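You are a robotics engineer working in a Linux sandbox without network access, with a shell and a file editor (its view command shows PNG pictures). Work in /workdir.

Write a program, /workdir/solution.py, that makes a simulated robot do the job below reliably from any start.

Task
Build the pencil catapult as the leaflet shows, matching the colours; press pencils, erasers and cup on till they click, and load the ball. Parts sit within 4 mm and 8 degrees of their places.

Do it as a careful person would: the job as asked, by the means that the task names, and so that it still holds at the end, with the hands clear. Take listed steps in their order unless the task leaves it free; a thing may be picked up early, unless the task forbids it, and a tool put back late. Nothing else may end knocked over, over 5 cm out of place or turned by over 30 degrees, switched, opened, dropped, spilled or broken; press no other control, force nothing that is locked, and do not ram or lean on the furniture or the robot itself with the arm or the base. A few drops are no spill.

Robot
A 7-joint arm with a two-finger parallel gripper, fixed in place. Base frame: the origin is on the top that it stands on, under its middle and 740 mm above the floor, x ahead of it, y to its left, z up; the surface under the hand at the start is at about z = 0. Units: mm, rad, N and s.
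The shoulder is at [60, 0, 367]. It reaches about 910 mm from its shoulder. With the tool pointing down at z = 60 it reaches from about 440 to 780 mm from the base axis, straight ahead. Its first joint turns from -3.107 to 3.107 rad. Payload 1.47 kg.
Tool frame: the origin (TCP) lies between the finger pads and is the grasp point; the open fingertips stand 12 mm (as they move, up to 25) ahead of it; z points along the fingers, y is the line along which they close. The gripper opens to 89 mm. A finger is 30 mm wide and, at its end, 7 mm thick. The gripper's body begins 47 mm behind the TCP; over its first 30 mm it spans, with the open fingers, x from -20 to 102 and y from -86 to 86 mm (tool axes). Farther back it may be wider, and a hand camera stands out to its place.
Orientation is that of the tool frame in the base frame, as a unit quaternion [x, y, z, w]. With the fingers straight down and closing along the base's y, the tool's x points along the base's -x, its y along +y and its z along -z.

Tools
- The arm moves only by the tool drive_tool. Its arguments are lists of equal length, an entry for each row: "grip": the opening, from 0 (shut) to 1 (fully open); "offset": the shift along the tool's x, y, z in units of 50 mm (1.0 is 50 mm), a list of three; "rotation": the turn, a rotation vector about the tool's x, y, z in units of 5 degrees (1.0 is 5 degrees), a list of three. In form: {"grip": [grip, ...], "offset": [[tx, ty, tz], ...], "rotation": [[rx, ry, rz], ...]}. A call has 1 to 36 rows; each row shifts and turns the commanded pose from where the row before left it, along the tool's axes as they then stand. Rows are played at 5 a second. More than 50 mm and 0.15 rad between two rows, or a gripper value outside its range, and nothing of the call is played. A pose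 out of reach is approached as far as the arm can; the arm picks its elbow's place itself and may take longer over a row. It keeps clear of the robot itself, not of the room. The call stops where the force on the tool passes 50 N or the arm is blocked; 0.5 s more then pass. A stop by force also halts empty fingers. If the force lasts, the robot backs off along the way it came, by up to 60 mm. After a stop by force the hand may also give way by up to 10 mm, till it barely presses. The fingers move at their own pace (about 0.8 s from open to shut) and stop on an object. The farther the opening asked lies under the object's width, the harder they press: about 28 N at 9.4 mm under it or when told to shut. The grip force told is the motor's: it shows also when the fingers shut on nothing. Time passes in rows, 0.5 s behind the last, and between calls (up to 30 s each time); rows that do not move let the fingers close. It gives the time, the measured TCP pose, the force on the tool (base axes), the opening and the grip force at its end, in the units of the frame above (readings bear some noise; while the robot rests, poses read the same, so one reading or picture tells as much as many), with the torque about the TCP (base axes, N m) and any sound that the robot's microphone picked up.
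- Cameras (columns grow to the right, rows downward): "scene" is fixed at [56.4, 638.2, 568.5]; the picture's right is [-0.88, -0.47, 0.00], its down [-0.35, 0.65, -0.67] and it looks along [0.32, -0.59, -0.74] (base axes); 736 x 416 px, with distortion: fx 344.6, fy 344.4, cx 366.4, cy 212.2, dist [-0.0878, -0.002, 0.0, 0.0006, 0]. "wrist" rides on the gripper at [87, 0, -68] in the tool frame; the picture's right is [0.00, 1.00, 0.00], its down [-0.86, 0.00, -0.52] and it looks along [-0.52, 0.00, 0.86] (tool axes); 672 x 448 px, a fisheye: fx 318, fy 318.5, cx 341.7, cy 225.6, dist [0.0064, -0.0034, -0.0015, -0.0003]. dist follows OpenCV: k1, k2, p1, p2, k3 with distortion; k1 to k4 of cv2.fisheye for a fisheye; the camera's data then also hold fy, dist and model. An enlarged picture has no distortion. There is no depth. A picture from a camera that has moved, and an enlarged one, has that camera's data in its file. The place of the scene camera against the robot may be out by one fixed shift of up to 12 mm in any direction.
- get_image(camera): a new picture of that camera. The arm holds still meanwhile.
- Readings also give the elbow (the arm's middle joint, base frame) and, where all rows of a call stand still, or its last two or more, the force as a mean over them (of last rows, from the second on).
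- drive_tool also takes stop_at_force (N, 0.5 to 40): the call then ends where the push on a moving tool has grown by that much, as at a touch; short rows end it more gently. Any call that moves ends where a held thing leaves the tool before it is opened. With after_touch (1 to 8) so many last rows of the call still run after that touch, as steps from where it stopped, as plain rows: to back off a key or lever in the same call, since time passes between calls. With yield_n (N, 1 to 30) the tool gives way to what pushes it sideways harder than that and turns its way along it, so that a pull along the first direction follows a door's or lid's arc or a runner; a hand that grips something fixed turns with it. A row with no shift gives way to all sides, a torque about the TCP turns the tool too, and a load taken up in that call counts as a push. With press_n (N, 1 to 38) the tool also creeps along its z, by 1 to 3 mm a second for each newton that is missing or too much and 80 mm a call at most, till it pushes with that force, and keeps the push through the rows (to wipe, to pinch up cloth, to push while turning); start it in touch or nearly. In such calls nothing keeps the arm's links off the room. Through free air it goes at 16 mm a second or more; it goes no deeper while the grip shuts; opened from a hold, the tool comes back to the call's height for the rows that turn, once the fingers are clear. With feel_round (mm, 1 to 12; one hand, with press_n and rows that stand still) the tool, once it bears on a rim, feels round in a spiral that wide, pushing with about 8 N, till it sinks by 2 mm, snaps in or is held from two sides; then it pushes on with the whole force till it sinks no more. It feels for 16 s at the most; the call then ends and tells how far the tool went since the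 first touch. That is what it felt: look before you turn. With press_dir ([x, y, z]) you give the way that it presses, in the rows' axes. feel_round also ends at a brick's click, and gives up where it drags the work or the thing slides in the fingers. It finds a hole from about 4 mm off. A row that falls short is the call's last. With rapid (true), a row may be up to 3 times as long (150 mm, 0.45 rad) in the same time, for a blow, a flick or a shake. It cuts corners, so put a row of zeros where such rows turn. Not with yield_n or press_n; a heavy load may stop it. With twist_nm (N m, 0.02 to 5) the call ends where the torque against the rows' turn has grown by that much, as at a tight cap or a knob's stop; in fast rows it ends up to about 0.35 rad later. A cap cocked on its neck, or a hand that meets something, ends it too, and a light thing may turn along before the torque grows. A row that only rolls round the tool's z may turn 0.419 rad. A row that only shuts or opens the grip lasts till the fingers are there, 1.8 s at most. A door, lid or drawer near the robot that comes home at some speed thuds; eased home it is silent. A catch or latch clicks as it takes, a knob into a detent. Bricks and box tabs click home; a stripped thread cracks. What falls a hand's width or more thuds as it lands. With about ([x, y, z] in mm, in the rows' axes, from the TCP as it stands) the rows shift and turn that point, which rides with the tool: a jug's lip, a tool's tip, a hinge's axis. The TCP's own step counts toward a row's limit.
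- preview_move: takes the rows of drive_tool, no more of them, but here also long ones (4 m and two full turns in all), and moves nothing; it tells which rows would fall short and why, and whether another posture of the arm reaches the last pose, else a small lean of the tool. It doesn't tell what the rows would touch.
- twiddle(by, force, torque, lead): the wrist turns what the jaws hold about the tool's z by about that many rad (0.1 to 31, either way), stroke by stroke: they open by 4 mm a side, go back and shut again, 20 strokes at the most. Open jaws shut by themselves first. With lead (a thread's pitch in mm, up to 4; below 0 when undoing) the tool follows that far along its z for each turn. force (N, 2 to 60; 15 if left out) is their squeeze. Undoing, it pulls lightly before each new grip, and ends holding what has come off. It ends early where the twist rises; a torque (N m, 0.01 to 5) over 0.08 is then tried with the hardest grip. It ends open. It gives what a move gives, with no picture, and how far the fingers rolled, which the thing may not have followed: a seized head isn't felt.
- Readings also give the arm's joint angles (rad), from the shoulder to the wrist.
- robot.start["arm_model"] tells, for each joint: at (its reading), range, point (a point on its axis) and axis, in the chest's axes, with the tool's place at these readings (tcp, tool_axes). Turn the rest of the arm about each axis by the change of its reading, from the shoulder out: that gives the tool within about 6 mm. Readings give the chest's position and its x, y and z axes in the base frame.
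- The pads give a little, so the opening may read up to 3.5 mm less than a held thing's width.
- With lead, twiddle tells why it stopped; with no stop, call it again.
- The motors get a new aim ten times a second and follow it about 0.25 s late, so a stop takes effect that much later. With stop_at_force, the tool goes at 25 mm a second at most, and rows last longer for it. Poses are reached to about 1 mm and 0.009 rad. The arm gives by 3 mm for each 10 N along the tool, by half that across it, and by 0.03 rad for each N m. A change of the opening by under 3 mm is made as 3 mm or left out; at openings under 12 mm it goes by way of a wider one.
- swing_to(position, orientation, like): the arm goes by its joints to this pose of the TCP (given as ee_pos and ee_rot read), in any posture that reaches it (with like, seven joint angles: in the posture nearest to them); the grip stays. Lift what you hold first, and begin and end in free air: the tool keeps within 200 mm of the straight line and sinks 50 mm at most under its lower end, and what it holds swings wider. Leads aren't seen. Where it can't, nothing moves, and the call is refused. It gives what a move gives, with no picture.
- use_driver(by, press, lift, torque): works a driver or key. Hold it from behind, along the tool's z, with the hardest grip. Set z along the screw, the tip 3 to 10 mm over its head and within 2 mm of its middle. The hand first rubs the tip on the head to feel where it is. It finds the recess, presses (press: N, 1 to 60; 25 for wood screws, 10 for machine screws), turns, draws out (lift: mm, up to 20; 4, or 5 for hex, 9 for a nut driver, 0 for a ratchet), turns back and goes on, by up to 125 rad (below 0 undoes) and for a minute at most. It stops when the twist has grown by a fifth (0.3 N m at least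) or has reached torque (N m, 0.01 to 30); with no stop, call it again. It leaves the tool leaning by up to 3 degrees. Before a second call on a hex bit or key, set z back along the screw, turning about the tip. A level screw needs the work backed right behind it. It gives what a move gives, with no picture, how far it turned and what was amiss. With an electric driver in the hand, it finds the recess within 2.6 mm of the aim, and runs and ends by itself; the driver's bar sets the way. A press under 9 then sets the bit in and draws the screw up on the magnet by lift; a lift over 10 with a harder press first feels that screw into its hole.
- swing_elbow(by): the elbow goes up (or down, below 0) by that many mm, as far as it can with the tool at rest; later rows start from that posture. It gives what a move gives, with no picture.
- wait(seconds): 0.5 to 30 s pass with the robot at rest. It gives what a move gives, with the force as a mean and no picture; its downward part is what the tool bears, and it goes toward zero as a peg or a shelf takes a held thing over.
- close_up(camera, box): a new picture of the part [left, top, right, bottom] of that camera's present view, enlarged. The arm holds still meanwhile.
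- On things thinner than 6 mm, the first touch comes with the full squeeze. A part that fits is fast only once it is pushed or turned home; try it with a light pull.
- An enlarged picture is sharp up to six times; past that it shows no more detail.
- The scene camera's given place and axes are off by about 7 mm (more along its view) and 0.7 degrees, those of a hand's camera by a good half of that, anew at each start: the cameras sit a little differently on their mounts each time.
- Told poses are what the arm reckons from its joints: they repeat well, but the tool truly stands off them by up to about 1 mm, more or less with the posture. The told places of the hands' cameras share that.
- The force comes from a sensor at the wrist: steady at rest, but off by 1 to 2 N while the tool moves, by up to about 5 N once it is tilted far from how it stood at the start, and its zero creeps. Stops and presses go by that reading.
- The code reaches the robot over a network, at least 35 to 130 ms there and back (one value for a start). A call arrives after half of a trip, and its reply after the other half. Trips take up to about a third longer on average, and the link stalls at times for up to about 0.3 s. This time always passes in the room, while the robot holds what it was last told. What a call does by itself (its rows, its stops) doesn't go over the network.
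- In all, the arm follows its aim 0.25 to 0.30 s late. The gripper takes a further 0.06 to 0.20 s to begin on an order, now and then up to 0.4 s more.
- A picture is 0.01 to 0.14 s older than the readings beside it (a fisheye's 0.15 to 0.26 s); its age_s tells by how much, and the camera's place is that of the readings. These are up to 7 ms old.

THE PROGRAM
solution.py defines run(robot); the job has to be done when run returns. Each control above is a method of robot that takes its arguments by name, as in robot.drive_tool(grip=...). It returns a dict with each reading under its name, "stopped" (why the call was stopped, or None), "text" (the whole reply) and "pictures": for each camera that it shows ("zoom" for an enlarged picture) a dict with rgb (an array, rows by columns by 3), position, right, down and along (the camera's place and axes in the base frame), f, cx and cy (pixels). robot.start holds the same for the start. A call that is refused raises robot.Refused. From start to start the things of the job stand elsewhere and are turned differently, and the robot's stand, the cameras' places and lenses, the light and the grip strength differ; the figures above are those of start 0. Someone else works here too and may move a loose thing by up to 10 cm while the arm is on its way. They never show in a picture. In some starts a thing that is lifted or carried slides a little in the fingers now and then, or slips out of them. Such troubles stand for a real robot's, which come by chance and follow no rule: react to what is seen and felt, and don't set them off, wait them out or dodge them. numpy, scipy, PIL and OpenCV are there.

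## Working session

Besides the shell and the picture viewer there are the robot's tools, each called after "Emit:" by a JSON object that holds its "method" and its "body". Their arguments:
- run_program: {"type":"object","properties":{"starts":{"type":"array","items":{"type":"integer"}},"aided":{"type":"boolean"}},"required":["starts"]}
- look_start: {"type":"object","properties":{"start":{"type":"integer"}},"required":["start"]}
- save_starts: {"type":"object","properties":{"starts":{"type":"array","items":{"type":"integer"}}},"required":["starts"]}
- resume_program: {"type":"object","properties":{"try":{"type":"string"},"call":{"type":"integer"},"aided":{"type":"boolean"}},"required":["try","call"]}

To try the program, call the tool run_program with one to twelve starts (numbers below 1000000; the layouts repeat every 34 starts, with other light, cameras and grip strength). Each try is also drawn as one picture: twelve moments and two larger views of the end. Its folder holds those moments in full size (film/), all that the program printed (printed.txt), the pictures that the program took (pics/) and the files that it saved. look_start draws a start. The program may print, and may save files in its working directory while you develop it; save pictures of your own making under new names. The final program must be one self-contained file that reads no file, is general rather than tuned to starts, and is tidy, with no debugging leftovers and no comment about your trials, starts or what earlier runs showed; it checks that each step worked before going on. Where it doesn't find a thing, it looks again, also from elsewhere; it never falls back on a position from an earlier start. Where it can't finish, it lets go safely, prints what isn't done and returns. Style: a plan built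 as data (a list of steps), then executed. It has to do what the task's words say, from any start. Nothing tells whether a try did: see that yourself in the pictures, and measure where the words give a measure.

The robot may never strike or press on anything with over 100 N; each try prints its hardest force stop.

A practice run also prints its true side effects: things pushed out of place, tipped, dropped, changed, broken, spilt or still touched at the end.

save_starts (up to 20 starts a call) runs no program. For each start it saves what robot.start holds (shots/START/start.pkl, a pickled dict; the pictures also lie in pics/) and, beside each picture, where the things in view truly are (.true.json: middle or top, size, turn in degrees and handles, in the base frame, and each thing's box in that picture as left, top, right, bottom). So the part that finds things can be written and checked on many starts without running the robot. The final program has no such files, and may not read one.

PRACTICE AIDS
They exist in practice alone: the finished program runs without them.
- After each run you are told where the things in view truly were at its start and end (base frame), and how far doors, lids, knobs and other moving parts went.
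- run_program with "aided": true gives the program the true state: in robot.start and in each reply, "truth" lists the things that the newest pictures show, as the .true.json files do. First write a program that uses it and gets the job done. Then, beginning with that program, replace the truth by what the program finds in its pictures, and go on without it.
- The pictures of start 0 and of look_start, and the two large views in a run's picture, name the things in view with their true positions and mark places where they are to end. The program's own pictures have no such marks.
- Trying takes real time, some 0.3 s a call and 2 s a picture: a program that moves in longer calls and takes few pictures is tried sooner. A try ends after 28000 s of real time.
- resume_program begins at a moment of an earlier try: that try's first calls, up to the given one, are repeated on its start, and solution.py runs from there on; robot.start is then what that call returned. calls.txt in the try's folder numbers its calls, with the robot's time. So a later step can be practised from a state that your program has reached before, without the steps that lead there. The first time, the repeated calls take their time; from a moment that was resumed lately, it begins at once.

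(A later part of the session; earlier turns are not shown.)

```bash
cd /workdir && ls && wc -l src/* && cat build.sh mk.sh
```

```text
__pycache__
build.sh
dev
mk.sh
pics
runs
shots
solution.py
src
start0
tmp
   175 src/10_geometry.py
    36 src/20_kit.py
   170 src/25_shapes.py
   135 src/30_hand.py
   185 src/35_view.py
   180 src/37_fit.py
   106 src/38_search.py
   266 src/40_arm.py
   221 src/50_plan.py
   161 src/55_scene.py
   414 src/60_build.py
  2049 total
#!/bin/bash
cd /workdir; cat src/*.py > solution.py
if [ -n "$1" ]; then cat dev/common.py >> solution.py; for f in "$@"; do cat dev/$f.py >> solution.py; done; fi
python3 -m py_compile solution.py
#!/bin/bash
# mk.sh [until] [run ckpt]: dev build, optionally resumed
cd /workdir; ./build.sh main $EXTRA
[ -n "$1" ] && echo "UNTIL=$1" >> solution.py
[ -n "$2" ] && echo "RESUME='$(cat runs/$2/ck$3.txt)'" >> solution.py && grep "checkpoint $3 " runs/$2/log.txt
true
```

```bash
cd /workdir && cat src/60_build.py
```

```text
# ---------------------------------------------------------------------------------------- the plan

@dataclass(frozen=True, eq=False)
class Step:
    """One part of one of the leaflet's steps.

    goal: where the part ends. mouth: the height at which it meets the work. join: how it goes on.
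    mate: a shape and its pose in the work, to take aim by.
    """
    number: int
    shape: Shape
    where: str
    goal: np.ndarray
    mouth: float
    join: str
    mate: tuple = None

    @property
    def goals(self):
        """Where the hand may let go of the part, as (pose, cost)."""
        return [(shifted(self.goal, drop * UP), drop / 5) for drop in ((4, 7, 11) if self.join == 'lay' else (0,))]

    def __str__(self):
        return f'step {self.number}, {self.shape.name} {self.where}'


ALONG = turn(UP, 90)
PENCIL_FOOT, TUBE_FOOT, BLOCK_FOOT, AXLE, KEEPER_FOOT, ERASER_FOOT = 14.2, 28.7, 64.3, 77.3, 81.8, 92.3
ARM_SEAT = frame((0, -25, AXLE), ALONG)
CUP_SEAT = frame(apply(ARM_SEAT, ARM_PEG))
PAIRS = {'on blue and green': 36, 'on yellow and red': -36}
PLAN = (
    [Step(2, PENCIL[colour], 'in its socket', frame((x, y, PENCIL_FOOT)), BASE_TOP, 'press',
          (RING[colour], frame((x, y, BASE_TOP)))) for colour, (x, y) in SOCKETS.items()]
    + [Step(3, TUBE, f'on the {colour} pencil', frame((x, y, TUBE_FOOT)), PENCIL_TIP, 'slide')
       for colour, (x, y) in SOCKETS.items()]
    + [Step(4, BLOCK, pair, frame((x, -25, BLOCK_FOOT), ALONG), PENCIL_TIP, 'slide') for pair, x in PAIRS.items()]
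    + [Step(5, THROWER, 'in the notches', ARM_SEAT, KEEPER_FOOT, 'slide')]
    + [Step(6, KEEPER, pair, frame((x, -25, KEEPER_FOOT), ALONG), PENCIL_TIP, 'slide') for pair, x in PAIRS.items()]
    + [Step(7, ERASER[colour], 'on its pencil', frame((x, y, ERASER_FOOT)), PENCIL_TIP, 'press')
       for colour, (x, y) in SOCKETS.items()]
    + [Step(8, CUP, "on the arm's peg", CUP_SEAT, CUP_SEAT[2, 3] + 7, 'press', (THROWER, ARM_SEAT)),
       Step(9, BALL, 'in the cup', shifted(CUP_SEAT, 20.8 * UP), CUP_SEAT[2, 3] + 20, 'lay', (CUP, CUP_SEAT))])


# ------------------------------------------------------------------------------------ doing the work

def least_change(shape, old, new):
    """The motion that takes a shape from one pose to another, leaving out any turn that does not show."""
    if not shape.round:
        return new @ inverse(old)
    axes = np.eye(3) if shape is BALL else swing_onto(old[:3, 2], new[:3, 2])
    return frame(apply(new, shape.middle) - axes @ apply(old, shape.middle), axes)


class Builder:
    """Carries out the steps."""
    ATTEMPTS = 8

    def __init__(self, arm, scene):
        self.arm, self.scene = arm, scene
        self.thing = self.held = self.width = self.free_force = None
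        self.parts, self.clicks_before = {}, 0

    # -- getting a part into the hand

    def choose(self, step):
        """The next Transfer toward a step's goal."""
        scene = self.scene
        loose = [thing for thing in scene.things if thing.shape is step.shape and not thing.fitted]
        for thing in scene.missing():
            if thing.last_place is not None or thing in loose and all(other.pose is None for other in loose):
                scene.find(thing)
        loose = sorted((thing for thing in loose if thing.pose is not None), key=lambda thing: norm(thing.place - step.goal[:3, 3]))
        if not loose:
            raise Trouble(f'the {step.shape.name} is nowhere in sight')
        for thing in loose:
            transfer = plan_transfer(scene.space(thing), thing, step.goals)
            if transfer:
                transfer.last = True
                return transfer
        for thing in loose:
            transfer = plan_regrip(scene.space(thing), thing, step.goals, scene.free_spots(thing))
            if transfer:
                return transfer
        for thing in loose:
            scene.inspect(thing)
        raise Trouble(f'no hold serves for the {step.shape.name}')

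    def look_down_at(self, thing, stop):
        """Two close views of a thing, the second from where the hand starts down to it."""
        arm, space = self.arm, self.scene.space()
        for side, up in ((60, 35), (-60, 35), (40, 15), (-40, 15), (0, 0)):
            aside = shifted(stop.above, side * unit(stop.above[:3, 1] * [1, 1, 0]) + up * UP)
            joints = space.follow(aside, stop.joints)
            if joints is not None and (not side or space.hand_gap(aside, stop.opening) > 8 and space.arm_gap(joints) > 8
                                       and space.is_free(joints, stop.joints)):
                break
        space.travel(aside, joints)
        arm.set_grip(stop.opening)
        first = arm.close_up(apply(thing.pose, thing.shape.corners))
        if arm.line(stop.above, rest=1):
            raise Trouble('the hand met something')
        self.scene.check(arm.picture(), thing)
        return [first, arm.close_up(apply(thing.pose, thing.shape.corners))]

    def pick_up(self, transfer):
        """Measures a thing and takes it; False if what was seen calls for a new plan."""
        arm, scene, thing, pick, width = self.arm, self.scene, transfer.thing, transfer.pick, transfer.width
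        before, lost = thing.pose, len(scene.missing())
        scene.measure(thing, self.look_down_at(thing, pick))
        change = least_change(thing.shape, before, thing.pose)
        tool = change @ pick.tool
        if (len(scene.missing()) > lost or norm(tool[:3, 3] - pick.tool[:3, 3]) > 5 or norm(rotvec(change[:3, :3])) > 0.12
                or scene.space(thing).hand_gap(tool, pick.opening) < 0.2):
            return False
        above = shifted(tool, pick.above[:3, 3] - pick.tool[:3, 3])
        if arm.line(above) or arm.line(tool, stop_at_force=6):
            arm.line(above)
            raise Trouble(f'the fingers met something beside the {thing.shape.name}')
        off = inverse(arm.pose) @ tool
        arm.set_grip(width - 14)
        if not arm.holding or arm.opening > width + 2.5:
            arm.set_grip(pick.opening)
            arm.line(above)
            raise Trouble(f'the {thing.shape.name} was not gripped')
        self.thing, self.width = thing, width
        self.held = frame(off[:3, 3] * [1, 0, 1]) @ inverse(pick.tool) @ pick.part
        arm.load = apply(self.held, thing.shape.skin)
        thing.lose()
        if arm.line(shifted(tool, unit(above[:3, 3] - tool[:3, 3]) * 22), stop_at_force=20) or arm.line(above):
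            raise Trouble(f'the {thing.shape.name} did not come up')
        self.feel_hold()
        return True

    def fetch(self, step):
        """Gets a part into the hand in a hold that serves for the step; gives the Stop at its goal."""
        for _ in range(8):
            transfer = self.choose(step)
            if self.pick_up(transfer):
                if transfer.last:
                    return transfer.place
                self.set_down(transfer.place)
        raise Trouble(f'the {step.shape.name} cannot be brought into a good hold')

    # -- carrying it

    def feel_hold(self):
        arm, thing = self.arm, self.thing
        thing.last_place = apply(arm.pose @ self.held, thing.shape.middle)
        if not arm.holding:
            self.thing = arm.load = None
            raise Trouble(f'the {thing.shape.name} slipped out of the fingers')

    def measure_hold(self):
        """Measures how the thing sits in the fingers."""
        arm, shape = self.arm, self.thing.shape
        self.feel_hold()
        if shape.soft:
            shape = shape.squeezed(self.held[1, :3], min(1, (arm.opening + 0.5) / self.width))
        pose, screens = arm.pose @ self.held, self.scene.screens()
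        view = arm.close_up(apply(pose, shape.corners))
        pivot = arm.pose @ frame((0, 0, 14))
        fit = fit_shape(shape, pose, [view], screens, (2, 1.2, 0.8), (0.6, 0.3, 0.6, 0.5, 1.5, 0.5), pivot)
        loose = fit_shape(shape, pose, [view], screens, (8, 5, 3, 1.5, 0.8), (4, 0.3, 4, 0.5, 10, 0.5), pivot)
        if loose.support > fit.support + 0.12:
            fit = loose
        for tilt in (-20, 20, -45, 45) if fit.support < 0.6 else ():
            start = pivot @ frame(axes=turn(EY, tilt)) @ inverse(pivot) @ pose
            turned_over = fit_shape(shape, start, [view], screens, (8, 5, 3, 1.5, 0.8), (6, 0.3, 6, 0.5, 12, 0.5), pivot)
            if turned_over.support > max(fit.support + 0.12, 0.6) and turned_over.count > 12:
                fit = turned_over
        self.held = inverse(arm.pose) @ fit.pose

    def carry_to(self, stop):
        """Carries the held thing to over a Stop; gives the tool's pose that puts it there."""
        arm, shape = self.arm, self.thing.shape
        self.scene.space().travel(stop.above, stop.joints)
        arm.pause()
        self.measure_hold()
        return least_change(shape, arm.pose @ self.held, stop.part) @ arm.pose

    def sight(self, shape, pose):
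        """How far a shape in the work is seen to lie from its pose, sideways."""
        arm, scene = self.arm, self.scene
        mate = [thing for thing in scene.things if thing.shape is shape]
        start = mate[0].pose if mate and shape.round else pose
        held = [solid.moved(arm.pose @ self.held) for solid in self.thing.shape.solids]
        spot = apply(arm.pose @ self.held, self.thing.shape.middle) * [1, 1, 0] + pose[2, 3] * UP
        view = arm.close_up(spot + circle(24, 0, 8))
        fit = fit_shape(shape, start, [view], Obstacles(scene.solids(*mate) + held), (4.5, 3, 1.5, 0.8),
                        (2, 2, 0.05, 0.05, 0.05, 0.3), frame(spot))
        seen = fit.pose if fit.support > 0.5 and fit.count > 12 else start
        return (apply(seen @ inverse(pose), spot) - spot) * [1, 1, 0] if not shape.round else (seen - pose)[:3, 3] * [1, 1, 0]

    # -- putting it on

    @property
    def push(self):
        """The force of the work on the hand."""
        return self.arm.force - self.free_force

    def hover(self, tool, height):
        """Comes down to a height over a pose; gives the pose to aim at, trimmed by the error that the arm shows."""
        arm = self.arm
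        if arm.line(shifted(tool, (height + 10) * UP)) or arm.line(shifted(tool, height * UP), rest=2, stop_at_force=6):
            raise Trouble('the hand met something on its way in')
        self.free_force = arm.force
        return shifted(tool, np.clip(tool[:3, 3] - arm.pose[:3, 3], -2, 2) * [0.6, 0.6, 0])

    def bear_down(self, limit, floor, done):
        """Pushes down in short steps, giving way sideways, till done(), a force, or the tool's lowest height."""
        arm = self.arm
        for _ in range(16):
            sideways = np.clip(0.3 * self.push, -1.5, 1.5) * [1, 1, 0]
            arm.line(shifted(arm.commanded, sideways - (3.5 if self.push[2] < 8 < limit / 2 else 2.2) * UP), rest=2)
            if done():
                return True
            if self.push[2] > limit or arm.pose[2, 3] < floor:
                break
        return False

    def ease_off(self):
        self.arm.line(self.arm.pose)

    def slide(self, tool, height, short=2.2):
        """Lowers the held part to its seat, or that much short of it, and works it free where it catches."""
        arm, clicks = self.arm, self.arm.clicks
        aim, seat = self.hover(tool, height), tool[2, 3] + short
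        for _ in range(5):
            arm.line(shifted(aim, -1.5 * UP), stop_at_force=4)
            caught = arm.pose[2, 3]
            if caught < seat or arm.clicks > clicks:
                return
            if not self.bear_down(9, seat, lambda: arm.pose[2, 3] < caught - 2 and self.push[2] < 3):
                self.ease_off()
                if arm.pose[2, 3] < seat or arm.clicks > clicks:
                    return
                arm.feel_round(4, 9)
            aim = shifted(aim, (arm.commanded[:3, 3] - aim[:3, 3]) * [1, 1, 0])
        raise Trouble(f'the {self.thing.shape.name} jammed')

    def press(self, tool, height):
        arm, clicks = self.arm, self.arm.clicks
        self.slide(tool, height, min(6, height / 2 - 0.7))
        if arm.clicks == clicks:
            self.bear_down(32, tool[2, 3] - 6, lambda: arm.clicks > clicks)
        self.ease_off()

    def lay(self, tool, _):
        self.hover(tool, 0)

    def let_go(self, stop):
        arm, thing = self.arm, self.thing
        self.feel_hold()
        thing.pose = arm.pose @ self.held
        arm.set_grip(stop.opening)
        self.thing = arm.load = None
        arm.line(shifted(arm.pose, stop.above[:3, 3] - stop.tool[:3, 3]), step=20, rest=1)

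    def set_down(self, stop):
        aim = self.hover(self.carry_to(stop), 9)
        if self.arm.line(shifted(aim, -3 * UP), step=2, stop_at_force=3):
            self.ease_off()
        self.let_go(stop)

    def tamp(self, thing):
        """Presses a part home with the fingertips."""
        arm, shape = self.arm, thing.shape
        top = shape.corners[:, 2].max() + fingertip(shape.crown)
        hold = frame((0, 0 if shape.crown else 2.5, top), pointing_down(0))
        stop = plan_stop(self.scene.space(thing), shape, hold, shape.crown, [(frame(thing.pose[:3, 3]), 0)], 0)
        if stop is None:
            raise Trouble(f'the fingertips cannot get at the {shape.name}')
        self.scene.space().travel(stop.above, stop.joints)
        arm.set_grip(shape.crown)
        arm.line(shifted(self.hover(stop.tool, 8), -12 * UP), stop_at_force=4)
        self.bear_down(38, stop.tool[2, 3] - 14, lambda: self.clicked)
        arm.line(stop.above, step=20, rest=1)

    # -- checking and trying again

    @property
    def clicked(self):
        return self.arm.clicks > self.clicks_before

    def height_over_seat(self, step, thing):
        """Looks for a part at its place, from up to three sides; gives how far it is short of home, or None."""
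        arm, shape, sights, found = self.arm, step.shape, [], None
        corners, screens = apply(step.goal, shape.corners), self.scene.screens(thing)
        for _ in range(3):
            if sights:
                self.scene.look_closely(corners, sights)
            view = arm.close_up(corners)
            sights.append(step.goal[:3, 3] - view.eye)
            for lift in (0, 8) if step.join == 'press' else (0,):
                fit = fit_shape(shape, shifted(step.goal, lift * UP), [view], screens, (4, 2, 1.2, 0.8), (1.2, 1.2, 3, 1, 1, 1))
                off = apply(fit.pose, shape.middle) - apply(step.goal, shape.middle)
                if fit.support > 0.5 and fit.count > 14 and norm(off[:2]) < 3.5 and -3 < off[2] < 16:
                    thing.pose, found = fit.pose, off[2]
                    if found < 3:
                        return found
        return found

    def install(self, step):
        """Fetches a part unless one is in the hand, joins it to the work, and lets go."""
        stop = self.fetch(step) if self.thing is None else self.stop_with_hold(step.goals)
        self.parts[step] = self.thing
        tool = self.carry_to(stop)
        if step.mate:
            tool = shifted(tool, self.sight(*step.mate))
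        if self.scene.space().hand_gap(tool, self.width) < -0.5:
            raise Trouble(f'the {step.shape.name} has slid too far in the fingers')
        self.clicks_before = self.arm.clicks
        getattr(self, step.join)(tool, step.mouth + 3 - apply(stop.part, step.shape.corners)[:, 2].min())
        self.let_go(stop)

    def secure(self, step):
        """Checks that a step's part is in its place, and presses it home if it has not clicked."""
        thing = self.parts[step]
        height = self.height_over_seat(step, thing)
        if height is not None and step.join == 'press' and not (self.clicked and height < 3):
            self.tamp(thing)
            height = self.height_over_seat(step, thing)
        if height is None or height > 3:
            thing.lose()
            del self.parts[step]
            raise Trouble(f'the {step.shape.name} is not in its place')
        thing.fitted = True

    def was_left_there(self, step):
        """Whether a step's part left the fingers over its place."""
        thing = self.parts.get(step)
        return thing not in (None, self.thing) and thing.place is not None and norm((thing.place - step.goal[:3, 3])[:2]) < 40

    def stop_with_hold(self, goals):
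        stop = plan_stop(self.scene.space(), self.thing.shape, inverse(self.held), self.width, goals)
        if stop is None:
            raise Trouble(f'the {self.thing.shape.name} cannot be put there in this hold')
        return stop

    def put_aside(self):
        shape = self.thing.shape
        self.set_down(self.stop_with_hold([(pose, 0) for spot in self.scene.free_spots(self.thing)
                                           for group in rest_poses(shape, spot) for pose in group]))

    def rise(self):
        """Lifts the hand, and what it holds, straight up out of the work; False if it is held back."""
        arm = self.arm
        low = apply(arm.pose, slab((-15, 15), (-20, 20), [25]) if arm.load is None else arm.load)
        lack = (PENCIL_TIP + 22 if over_work(low) else 58) - low[:, 2].min()
        return lack < 5 or not arm.line(shifted(arm.pose, lack * UP), stop_at_force=9)

    def release(self):
        """Opens the fingers where they are, and rises."""
        self.ease_off()
        if self.thing is not None:
            self.thing.last_place = apply(self.arm.pose @ self.held, self.thing.shape.middle)
            self.arm.set_grip(self.width + 8)
        self.thing = self.arm.load = None
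        self.rise()

    def recover(self, keep_hold):
        """Gets the hand clear after a failed attempt."""
        with contextlib.suppress(Trouble):
            if self.thing is not None:
                self.feel_hold()
        if not self.rise():
            self.release()
        with contextlib.suppress(Trouble):
            if self.thing is not None and not keep_hold:
                self.measure_hold()
                self.put_aside()

    def carry_out(self, step):
        self.clicks_before = self.arm.clicks
        for attempt in range(1, self.ATTEMPTS + 1):
            try:
                if not self.was_left_there(step):
                    self.install(step)
                return self.secure(step)
            except Trouble:
                self.recover(keep_hold=attempt % 2)
                if attempt == self.ATTEMPTS:
                    raise

    def withdraw(self):
        """Puts down what the hand may still hold, and moves it clear."""
        arm = self.arm
        self.recover(keep_hold=False)
        if self.thing is not None:
            arm.line(shifted(arm.pose, -250 * UP), stop_at_force=3)
            self.release()
        for height in (100, 50):
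            clear = shifted(arm.pose, height * UP)
            if self.scene.space().follow(clear, arm.joints) is not None:
                arm.line(clear, stop_at_force=10)
                break


def run(robot):
    arm = Arm(robot)
    builder, left = Builder(arm, Scene(arm)), list(PLAN)
    try:
        find_kit(arm)
        builder.scene.set_up()
        while left:
            builder.carry_out(left[0])
            left.pop(0)
    except (Trouble, robot.Refused) as trouble:
        print(f'Stopped: {trouble}.')
    with contextlib.suppress(Trouble, robot.Refused):
        builder.withdraw()
    print('Not done: ' + '; '.join(map(str, left)) if left else 'The catapult is built and loaded.')
```

```bash
cd /workdir && cat src/40_arm.py src/50_plan.py
```

```text
class Arm:
    """Drives the robot in the kit's frame, and holds the calibration."""

    def __init__(self, robot):
        self.robot, self.model = robot, Kinematics(robot.start)
        self.kit = np.eye(4)
        self.camera_error = np.eye(4)
        self.gains = np.ones(3)
        self.grip = robot.start['opening']
        self.load = None
        self.clicks = 0
        self.shunned = []
        self.read(robot.start)
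        self.aim = self.told
        self.lens = robot.start['pictures']['wrist']
        self.mount = inverse(self.told) @ camera_pose(self.lens)

    def read(self, reply):
        self.reply = reply
        self.told = frame(reply['ee_pos'], Rotation.from_quat(reply['ee_rot']).as_matrix())
        self.joints, self.opening = np.array(reply['joint angles']), reply['opening']
        self.force = np.array(reply['contact_force']) @ self.kit[:3, :3]
        self.hear(reply)
        return reply['stopped']

    def hear(self, reply):
        self.clicks += bool(re.search('heard:.*(snap|click)', reply['text']))
        return reply

    @property
    def pose(self):
        return inverse(self.kit) @ self.told

    @property
    def commanded(self):
        return inverse(self.kit) @ self.aim

    def rows(self, goal, step):
        """Rows from the commanded pose straight to a goal in the base frame."""
        way, spin = goal[:3, 3] - self.aim[:3, 3], rotvec(self.aim[:3, :3].T @ goal[:3, :3])
        count = int(min(32, max(1, np.ceil(norm(way) / step), np.ceil(norm(spin) / 0.12))))
        axes = [self.aim[:3, :3] @ Rotation.from_rotvec(spin * k / count).as_matrix() for k in range(count)]
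        return dict(offset=[(way @ a / count / 50).tolist() for a in axes],
                    rotation=[(np.degrees(spin) / count / 5).tolist()] * count,
                    grip=[self.grip / FULL_OPENING] * count)

    def drive(self, rows, rest=0, **guards):
        for name, still in (('offset', [0, 0, 0]), ('rotation', [0, 0, 0]), ('grip', self.grip / FULL_OPENING)):
            rows[name] = rows.get(name, []) + [still] * rest
        return self.read(self.robot.drive_tool(**rows, **guards))

    def line(self, goal, step=40, rest=0, **guards):
        """Moves straight to a pose; gives the reason if the move was stopped."""
        goal = self.kit @ goal
        stopped = self.drive(self.rows(goal, step), rest, **guards)
        if norm(goal[:3, 3] - self.told[:3, 3]) > 5 + 0.6 * norm(self.force):
            stopped = stopped or 'the arm fell short'
        self.aim = self.told if stopped else goal
        return stopped

    def feel_round(self, radius, force):
        self.drive({}, rest=3, press_n=force, feel_round=radius, press_dir=(-self.told[2, :3]).tolist())
        self.aim = self.told

    def swing(self, joints, goal=None):
        """Goes to a posture by the joints; False if the robot finds no way."""
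        goal = self.model.forward(joints)[0][0] if goal is None else self.kit @ goal
        try:
            reply = self.robot.swing_to(position=goal[:3, 3].tolist(), like=joints.tolist(),
                                        orientation=Rotation.from_matrix(goal[:3, :3]).as_quat().tolist())
        except self.robot.Refused:
            return False
        stopped = self.read(reply)
        self.aim = self.told if stopped or norm(goal[:3, 3] - self.told[:3, 3]) > 3 else goal
        if stopped:
            raise Trouble(f'a swing was stopped: {stopped}')
        return True

        self.grip = float(np.clip(opening, 0, FULL_OPENING))
        self.drive({}, rest=1)

    @property
    def holding(self):
        return self.opening > self.grip + 3

    def pause(self, seconds=0.5):
        self.read(self.robot.wait(seconds=seconds))

    def picture(self):
        return View(self.hear(self.robot.get_image(camera='wrist'))['pictures']['wrist'], self)

    def close_up(self, points):
        """An enlarged picture around some points."""
        wide = View(self.lens, self, self.told @ self.mount)
        pixels = wide.project(points)
        size = np.array(wide.rgb.shape[1::-1])
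        half = np.clip(np.ptp(pixels, axis=0).max() / 2 + 14, 56, 190)
        middle = np.clip((pixels.min(0) + pixels.max(0)) / 2, half, size - half)
        reply = self.robot.close_up(camera='wrist', box=[int(v) for v in (*(middle - half), *(middle + half))])
        return View(self.hear(reply)['pictures']['zoom'], self)


class Space:
    """Judges postures and finds ways through the free space among given solids."""

    def __init__(self, arm, solids):
        self.arm, self.model = arm, arm.model
        self.to_kit, self.margin = inverse(arm.kit), 14
        stand = [s.moved(self.to_kit) for s in STAND]
        self.solids = Obstacles(list(solids) + stand)
        self.for_elbow = Obstacles(list(solids) + stand[:2] + stand[5:])

    def hand_gap(self, pose, opening):
        return Hand.clearance(self.solids, pose, opening)

    def arm_gap(self, joints):
        if any(abs(joints - shunned)[:6].max() < reach for shunned, reach in self.arm.shunned):
            return 0
        balls, radii = apply(self.to_kit, self.model.links(joints)), self.model.LINK_RADII
        return min(self.for_elbow.clearance(balls[:5], radii[:5], 40), self.solids.clearance(balls[5:], radii[5:], 40))

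    def postures(self, poses):
        """For each pose, the distinct postures that reach it with the arm clear."""
        found = []
        for options in self.model.postures([self.arm.kit @ p for p in poses]):
            distinct = [q for k, q in enumerate(options) if all(abs(q - r).max() > 0.3 for r in options[:k])]
            found.append([q for q in distinct if self.arm_gap(q) > 4])
        return found

    def follow(self, pose, joints):
        """The posture that a straight move from a near posture ends in, or None."""
        (found,), (good,) = self.model.solve((self.arm.kit @ pose)[None], [joints], 0, 14)
        return found if good and abs(found - joints).max() < 1.3 else None

    def path(self, start, end):
        """Postures along the swing between two, with the tool's poses."""
        joints = np.linspace(start, end, 4 + int(abs(end - start).max() / 0.07))
        return joints, self.to_kit @ self.model.forward(joints)[0]

    def is_free(self, start, end):
        """Whether the swing between two postures keeps its distance, more so in its middle."""
        arm, (path, poses) = self.arm, self.path(start, end)
        for k in sorted(range(1, len(path) - 1), key=lambda k: k % 4):
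            need = self.margin * min(1, 0.14 + norm(poses[[0, -1], :3, 3] - poses[k, :3, 3]).min() / 47)
            if self.arm_gap(path[k]) < need or self.hand_gap(poses[k], arm.opening) < need:
                return False
            if arm.load is not None and self.solids.clearance(apply(poses[k], arm.load)) < need:
                return False
        return True

    def is_direct(self, start, end):
        """Whether the tool stays near enough to the straight line for the robot to make the swing in one."""
        places = self.path(start, end)[1][:, :3, 3]
        return (norm(places - np.linspace(places[0], places[-1], len(places))).max() < 150
                and places[:, 2].min() > places[[0, -1], 2].min() - 35)

    def raised(self, joints, by):
        pose = self.to_kit @ self.model.forward(joints)[0][0]
        inward = unit((self.to_kit[:3, 3] - pose[:3, 3]) * [1, 1, 0])
        for shift in (by * UP, by * (UP + 0.5 * inward)):
            found = self.follow(shifted(pose, shift), joints)
            if found is not None and self.is_free(joints, found):
                return found
        return None

    def route(self, goal):
        """Postures to swing through to a goal posture: direct, else over the top, else by the middle."""
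        start = self.arm.joints
        if self.is_free(start, goal):
            return [goal]
        ups, downs = ([q] + [r for r in (self.raised(q, by) for by in (60, 120, 190)) if r is not None]
                      for q in (start, goal))
        pairs = sorted(itertools.product(range(len(ups)), range(len(downs))), key=sum)

        def through(i, middle, j):
            return [ups[i]] * (i > 0) + middle + [downs[j]] * (j > 0) + [goal]

        for i, j in pairs[1:]:
            if self.is_free(ups[i], downs[j]):
                return through(i, [], j)
        dice = np.random.default_rng(0)
        for scatter in np.linspace(0, 1, 30):
            middle = (start + goal) / 2
            middle[[1, 2, 3, 5]] = 0, 0, 2.0, 1.0
            middle += scatter * dice.uniform(-1, 1, 7) * (0.5, 0.5, 0.2, 0.5, 1, 0.7, 1.5)
            middle = np.clip(middle, *(self.model.range + (0.15, -0.15)).T)
            i = next((i for i, q in enumerate(ups) if self.is_free(q, middle)), None)
            j = None if i is None else next((j for j, q in enumerate(downs) if self.is_free(middle, q)), None)
            if j is not None:
                return through(i, [middle], j)
        return None

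    def move(self, joints, pose=None):
        """Swings to a posture, in parts if need be; False if the robot cannot get there."""
        arm = self.arm
        if self.is_direct(arm.joints, joints) and arm.swing(joints, pose):
            return True
        if abs(joints - arm.joints).max() > 0.6:
            return self.move((arm.joints + joints) / 2) and self.move(joints, pose)
        pose, start = self.to_kit @ self.model.forward(joints)[0][0] if pose is None else pose, arm.pose
        if not arm.line(pose) and norm(arm.pose - pose)[:3].max() < 3:
            return True
        arm.line(start)
        if abs(joints - arm.joints)[:6].max() > 0.12:
            arm.shunned.append((joints, 0.6 * abs(joints - arm.joints)[:6].max()))
        return False

    def travel(self, pose, joints):
        """Goes to a pose by a free route; by a narrower one if there is none, or the robot refuses a part of it."""
        for self.margin in (14, 14, 8, 8, 4):
            route = self.route(joints) if self.arm_gap(joints) > 0 else None
            if route and all(self.move(stop, pose if stop is joints else None) for stop in route):
                return
        if abs(joints - self.arm.joints)[:6].max() > 0.25:
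            self.arm.shunned.append((joints, 0.15))
        raise Trouble('no free way to the next pose')

    def look_at(self, points, distance, dislike):
        """Brings the camera to where it sees the points, at the least of dislike(tool axes, line of sight)."""
        arm, points = self.arm, np.atleast_2d(points)
        options = []
        for yaw, tilt in itertools.product(range(0, 360, 20), (-25, -12, 0, 15, 30, 45, 60)):
            axes = pointing_down(yaw, tilt)
            sight = axes @ arm.mount[:3, :3] @ unit([0, -0.1, 1])
            eye = points.mean(0) - sight * distance
            unseen = self.solids.hides(eye, points).mean()
            options.append((frame(eye - axes @ arm.mount[:3, 3], axes), dislike(axes, sight) + 8 * unseen))
        ranked = [(cost + self.model.strain(q) + 0.4 * abs(q - arm.joints).max(), pose, q)
                  for (pose, cost), postures in zip(options, self.postures([p for p, _ in options])) for q in postures]
        ranked.sort(key=lambda option: option[0])
        for _, pose, joints in itertools.islice((r for r in ranked if self.hand_gap(r[1], arm.opening) > 12), 8):
            try:
                self.travel(pose, joints)
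            except Trouble:
                continue
            arm.pause()
            return
        raise Trouble('no place to look from')


def find_kit(arm):
    """Places the kit's frame roughly, from the start's pictures or else by looking round from high up."""
    pictures = arm.robot.start['pictures']

    def views():
        yield View(pictures['wrist'], arm)
        yield View(pictures['scene'], arm, on_hand=False)
        x, y, z = arm.pose[:3, 3]
        arm.line(shifted(arm.pose, max(0, 370 - z) * UP))
        space, first = Space(arm, FLOORS[:1]), np.degrees(np.arctan2(y, x))
        for bearing in sorted(range(-150, 151, 30), key=lambda b: abs(b - first / 2)):
            pose = frame(turn(UP, bearing) @ [430, 0, 380], pointing_down(bearing + 135, 15))
            for joints in space.postures([pose])[0][:1]:
                if arm.swing(joints, pose):
                    arm.pause()
                    yield arm.picture()

    for view in views():
        kit = spot_sockets(view)
        if kit is not None:
            arm.kit = kit
            return
    raise Trouble('the kit is nowhere in sight')


# ------------------------------------------------------------------------------ planning the grips

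class Holds:
    """Ways in which the hand can hold a shape: tool poses in its frame, with widths, costs and attitudes."""

    def __init__(self, shape, found):
        self.shape = shape
        self.poses, self.widths, self.costs, self.attitudes = map(np.array, zip(*found))

    @classmethod
    @functools.cache
    def of(cls, shape, fine):
        return cls(shape, [(pose, grip.width, cost + 2 * rank, rank * 1000 + tilt)
                           for rank, grip in enumerate(shape.grips) for tilt in np.arange(-180, 180, 7.5 if fine else 15)
                           for pose, cost in cls.along(grip, tilt, fine)])

    @staticmethod
    def along(grip, tilt, fine):
        axes, tip, (first, last) = pointing_down(0, tilt), fingertip(grip.width), grip.span
        line = axes[2]
        across = np.cross(EY, line) * (-1 if line[0] > 0 else 1)
        deepest = PAD_HALF_WIDTH * abs(across[0]) + tip * across[2]
        reaches = [reach for reach in grip.reaches if reach is None or tilt % 180]
        if fine:
            reaches = np.arange(min(filter(None, grip.reaches)), 27, 2.)
        for reach in reaches:
            offset = (tip - 14) * across[2] if reach is None else deepest - reach
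            chord = across * offset + np.arange(-60, 60, 0.25)[:, None] * line
            chord = chord[(abs(chord[:, 0]) <= PAD_HALF_WIDTH) & (abs(chord[:, 2] - tip + 20) <= 20)]
            for start in np.arange(first - 32, last, 2 if fine else 4):
                low, high = max(first, start), min(last, start + len(chord) / 4)
                if high - low >= 9:
                    cost = (max(0, min(24, last - first) - (high - low)) / 7 + abs(low + high - first - last) / 40
                            + max(0, min(7, grip.reaches[0] or 7) - (reach or 7)) / 3)
                    yield grip.pose @ frame(axes @ (start * line - chord[0]), axes), cost

    def only(self, some):
        found = list(zip(self.poses[some], self.widths[some], self.costs[some], self.attitudes[some]))
        return Holds(self.shape, found) if found else None

    def fits(self, index):
        """Whether the part keeps clear of the rest of the hand."""
        return Hand.clearance(Obstacles(self.shape.solids), self.poses[index], self.widths[index] + 8) > 0.5


@dataclass
class Stop:
    """Where the hand grips or lets go, the pose above from which it comes, and the opening that it has room for."""
    part: np.ndarray
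    tool: np.ndarray
    above: np.ndarray
    joints: np.ndarray
    opening: float
    cost: float


class End:
    """One end of a transfer: what each hold costs with the part at each of some (pose, cost).

    gaps: by how much the fingers should be able to open there, best first.
    """

    def __init__(self, space, holds, goals, gaps):
        parts, costs = zip(*[(variant, cost) for pose, cost in goals for variant in holds.shape.variants(pose)])
        self.space, self.holds, self.parts = space, holds, np.array(parts)
        self.gaps, self.stops, self.postures = gaps, {}, {}
        self.tools = self.parts[None] @ holds.poses[:, None]
        lean = np.degrees(np.arccos(np.clip(-self.tools[..., 2, 2], -1, 1)))
        self.costs = np.where(lean < 93, np.array(costs) + 1.2 * (lean / 45) ** 2, np.inf)
        for width in np.unique(holds.widths):
            i, k = np.nonzero(np.isfinite(self.costs) & (holds.widths == width)[:, None])
            side = (width + gaps[-1]) / 2 + 7
            probes = np.vstack([slab((-15, 15), (-side, side), [fingertip(width)]), slab([0], (-58, 58), [-45]),
                                slab((-32, 32), [0], [-77]), [(103, 0, -60), (-59, 0, -84)]])
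            points = probes @ self.tools[i, k, :3, :3].transpose(0, 2, 1) + self.tools[i, k, None, :3, 3]
            blocked = (space.solids.nearest(points.reshape(-1, 3)) < 0.8).reshape(-1, len(probes)).any(1)
            self.costs[i[blocked], k[blocked]] = np.inf

    def weigh_postures(self, usable):
        """Finds the arm's postures for each attitude of the tool that is still in the running."""
        self.costs[~usable] = np.inf
        pairs = {(self.holds.attitudes[i], k): i for i, k in zip(*np.nonzero(np.isfinite(self.costs)))}
        found = self.space.model.postures([self.space.arm.kit @ self.tools[i, k] for (_, k), i in pairs.items()])
        for (attitude, k), postures in zip(pairs, found):
            self.postures[attitude, k] = postures
            self.costs[self.holds.attitudes == attitude, k] += min(map(self.space.model.strain, postures), default=np.inf)

    def stop(self, i, k, near):
        """Checks one hold at one pose in full, with its way in; gives a Stop or None."""
        if (i, k) not in self.stops:
            self.stops[i, k] = self.examine(i, k, near)
            self.costs[i, k] += self.stops[i, k].cost if self.stops[i, k] else np.inf
        return self.stops[i, k]

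    def rule_out(self, i, k, within):
        """Drops the holds that put the tool in the same attitude and within a distance of this one."""
        near = norm(self.tools[:, k, :3, 3] - self.tools[i, k, :3, 3]) < within
        self.costs[near & (self.holds.attitudes == self.holds.attitudes[i]), k] = np.inf

    def way_in(self, i, k):
        """The start of a free, straight way to a hold, the opening that has room on it, and their cost; or None."""
        space, tool, width = self.space, self.tools[i, k], self.holds.widths[i]
        corners = apply(self.parts[k], self.holds.shape.corners)
        lowest = apply(tool, slab((-15, 15), (-20, 20), [25]))[:, 2].min()
        on_work = over_work(corners)
        rise = max((PENCIL_TIP + 22 if on_work else 58) - corners[:, 2].min(), corners[:, 2].max() + 16 - lowest, 30)
        for gap in self.gaps:
            room = space.hand_gap(tool, width + gap)
            for way in (UP, -tool[:3, 2])[:2 - on_work]:
                if room >= 0.9 and way[2] > 0.5:
                    path = [shifted(tool, way / way[2] * height) for height in np.linspace(8, rise, int(rise / 12) + 1)]
                    core = apply(self.parts[k], self.holds.shape.core) - tool[:3, 3]
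                    if all(space.hand_gap(pose, width + gap) > 0.9
                           and (way is UP or space.solids.clearance(core + pose[:3, 3]) > 1) for pose in path):
                        cost = 0.15 * max(0, 4 - room) + 0.1 * (self.gaps[0] - gap) + 0.8 * (way is not UP)
                        return path[-1], width + gap, cost
        self.rule_out(i, k, 0.9 - room)
        return None

    def examine(self, i, k, near):
        space, tool, way = self.space, self.tools[i, k], self.way_in(i, k)
        if way is None:
            return None
        above, opening, cost = way
        for seed in sorted(self.postures[self.holds.attitudes[i], k],
                           key=lambda q: space.model.strain(q) + 0.2 * abs(q - near).max()):
            low = space.follow(tool, seed)
            high = None if low is None else space.follow(above, low)
            if high is not None and min(space.arm_gap(low), space.arm_gap(high)) > 4:
                cost += 0.5 * space.model.strain(high) + 0.1 * abs(high - near).max() + abs(high - low).max() ** 2
                return Stop(self.parts[k], tool, above, high, opening, cost)
        self.rule_out(i, k, 15)
        return None


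@dataclass
class Transfer:
    """One pick and place. It is the last one if it takes the thing to its place in the work."""
    thing: Thing
    width: float
    pick: Stop
    place: Stop
    cost: float
    last: bool = False


def plan_transfer(space, thing, goals, fine=False):
    """The cheapest Transfer of a thing to one of some (pose, cost), or None."""
    holds = Holds.of(thing.shape, fine)
    picks = End(space, holds, [(thing.pose, 0)], (15, 8))
    holds = holds.only(np.isfinite(picks.costs.min(1)))
    if holds is None or not goals:
        return None
    picks, places = End(space, holds, [(thing.pose, 0)], (15, 8)), End(space, holds, goals, (8,))
    usable = np.isfinite(picks.costs.min(1) + places.costs.min(1))
    picks.weigh_postures(usable)
    places.weigh_postures(np.isfinite(picks.costs.min(1)))
    best, least, fitting = None, np.inf, set()
    for _ in range(4000):
        totals = holds.costs + picks.costs.min(1) + places.costs.min(1)
        i = totals.argmin()
        if totals[i] >= least - 0.5:
            break
        if i not in fitting and not holds.fits(i):
            picks.costs[i] = np.inf
            continue
        fitting.add(i)
        j, k = picks.costs[i].argmin(), places.costs[i].argmin()
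        pick = picks.stop(i, j, space.arm.joints)
        place = pick and places.stop(i, k, pick.joints)
        if place and holds.costs[i] + picks.costs[i, j] + places.costs[i, k] < least:
            least = holds.costs[i] + picks.costs[i, j] + places.costs[i, k]
            best = Transfer(thing, holds.widths[i], pick, place, least)
    return best


def plan_stop(space, shape, hold, width, goals, gap=8):
    """The cheapest Stop at one of some (pose, cost) for one given hold, or None."""
    end = End(space, Holds(shape, [(hold, width, 0, 0)]), goals, (gap,))
    end.weigh_postures(np.array([True]))
    while np.isfinite(end.costs.min()):
        k = end.costs[0].argmin()
        if (0, k) in end.stops:
            return end.stops[0, k]
        end.stop(0, k, space.arm.joints)
    return None


def rest_poses(shape, spot):
    """The poses in which a shape can be set down on a spot, in groups of one attitude."""
    groups = []
    for tip in (0, 90) if shape.tips else (0,):
        yaws = range(0, 360, 45) if tip or not shape.round else (0,)
        poses = [shape.about_middle(turn(UP, yaw) @ turn(EY, tip)) for yaw in yaws if yaw < 180 or not shape.reversible]
        groups.append([shifted(pose, spot - shape.middle * [1, 1, 0] - apply(pose, shape.corners)[:, 2].min() * UP)
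                       for pose in poses])
    return groups[shape in PENCIL.values():]


def plan_regrip(space, thing, goals, spots):
    """The first of the Transfers that take an awkwardly lying thing to one of the goals, or None.

    It tries by way of one free spot, then with a finer choice of holds, then by way of two spots.
    """
    @functools.cache
    def stage(stops):
        """The poses that lie so many Transfers before the goals, with their costs."""
        rests = []
        for group in (group for spot in spots for group in rest_poses(thing.shape, spot)) if stops else ():
            onward = [(pose, plan_transfer(space, Thing(thing.shape, pose), stage(stops - 1))) for pose in group]
            rests += sorted([(pose, way.cost) for pose, way in onward if way], key=lambda rest: rest[1])[:2]
        return rests if stops else goals

    for stops, fine in ((1, False), (0, True), (1, True), (2, False), (2, True)):
        transfer = plan_transfer(space, thing, stage(stops), fine)
        if transfer:
            transfer.last = not stops
            return transfer
    return None
```

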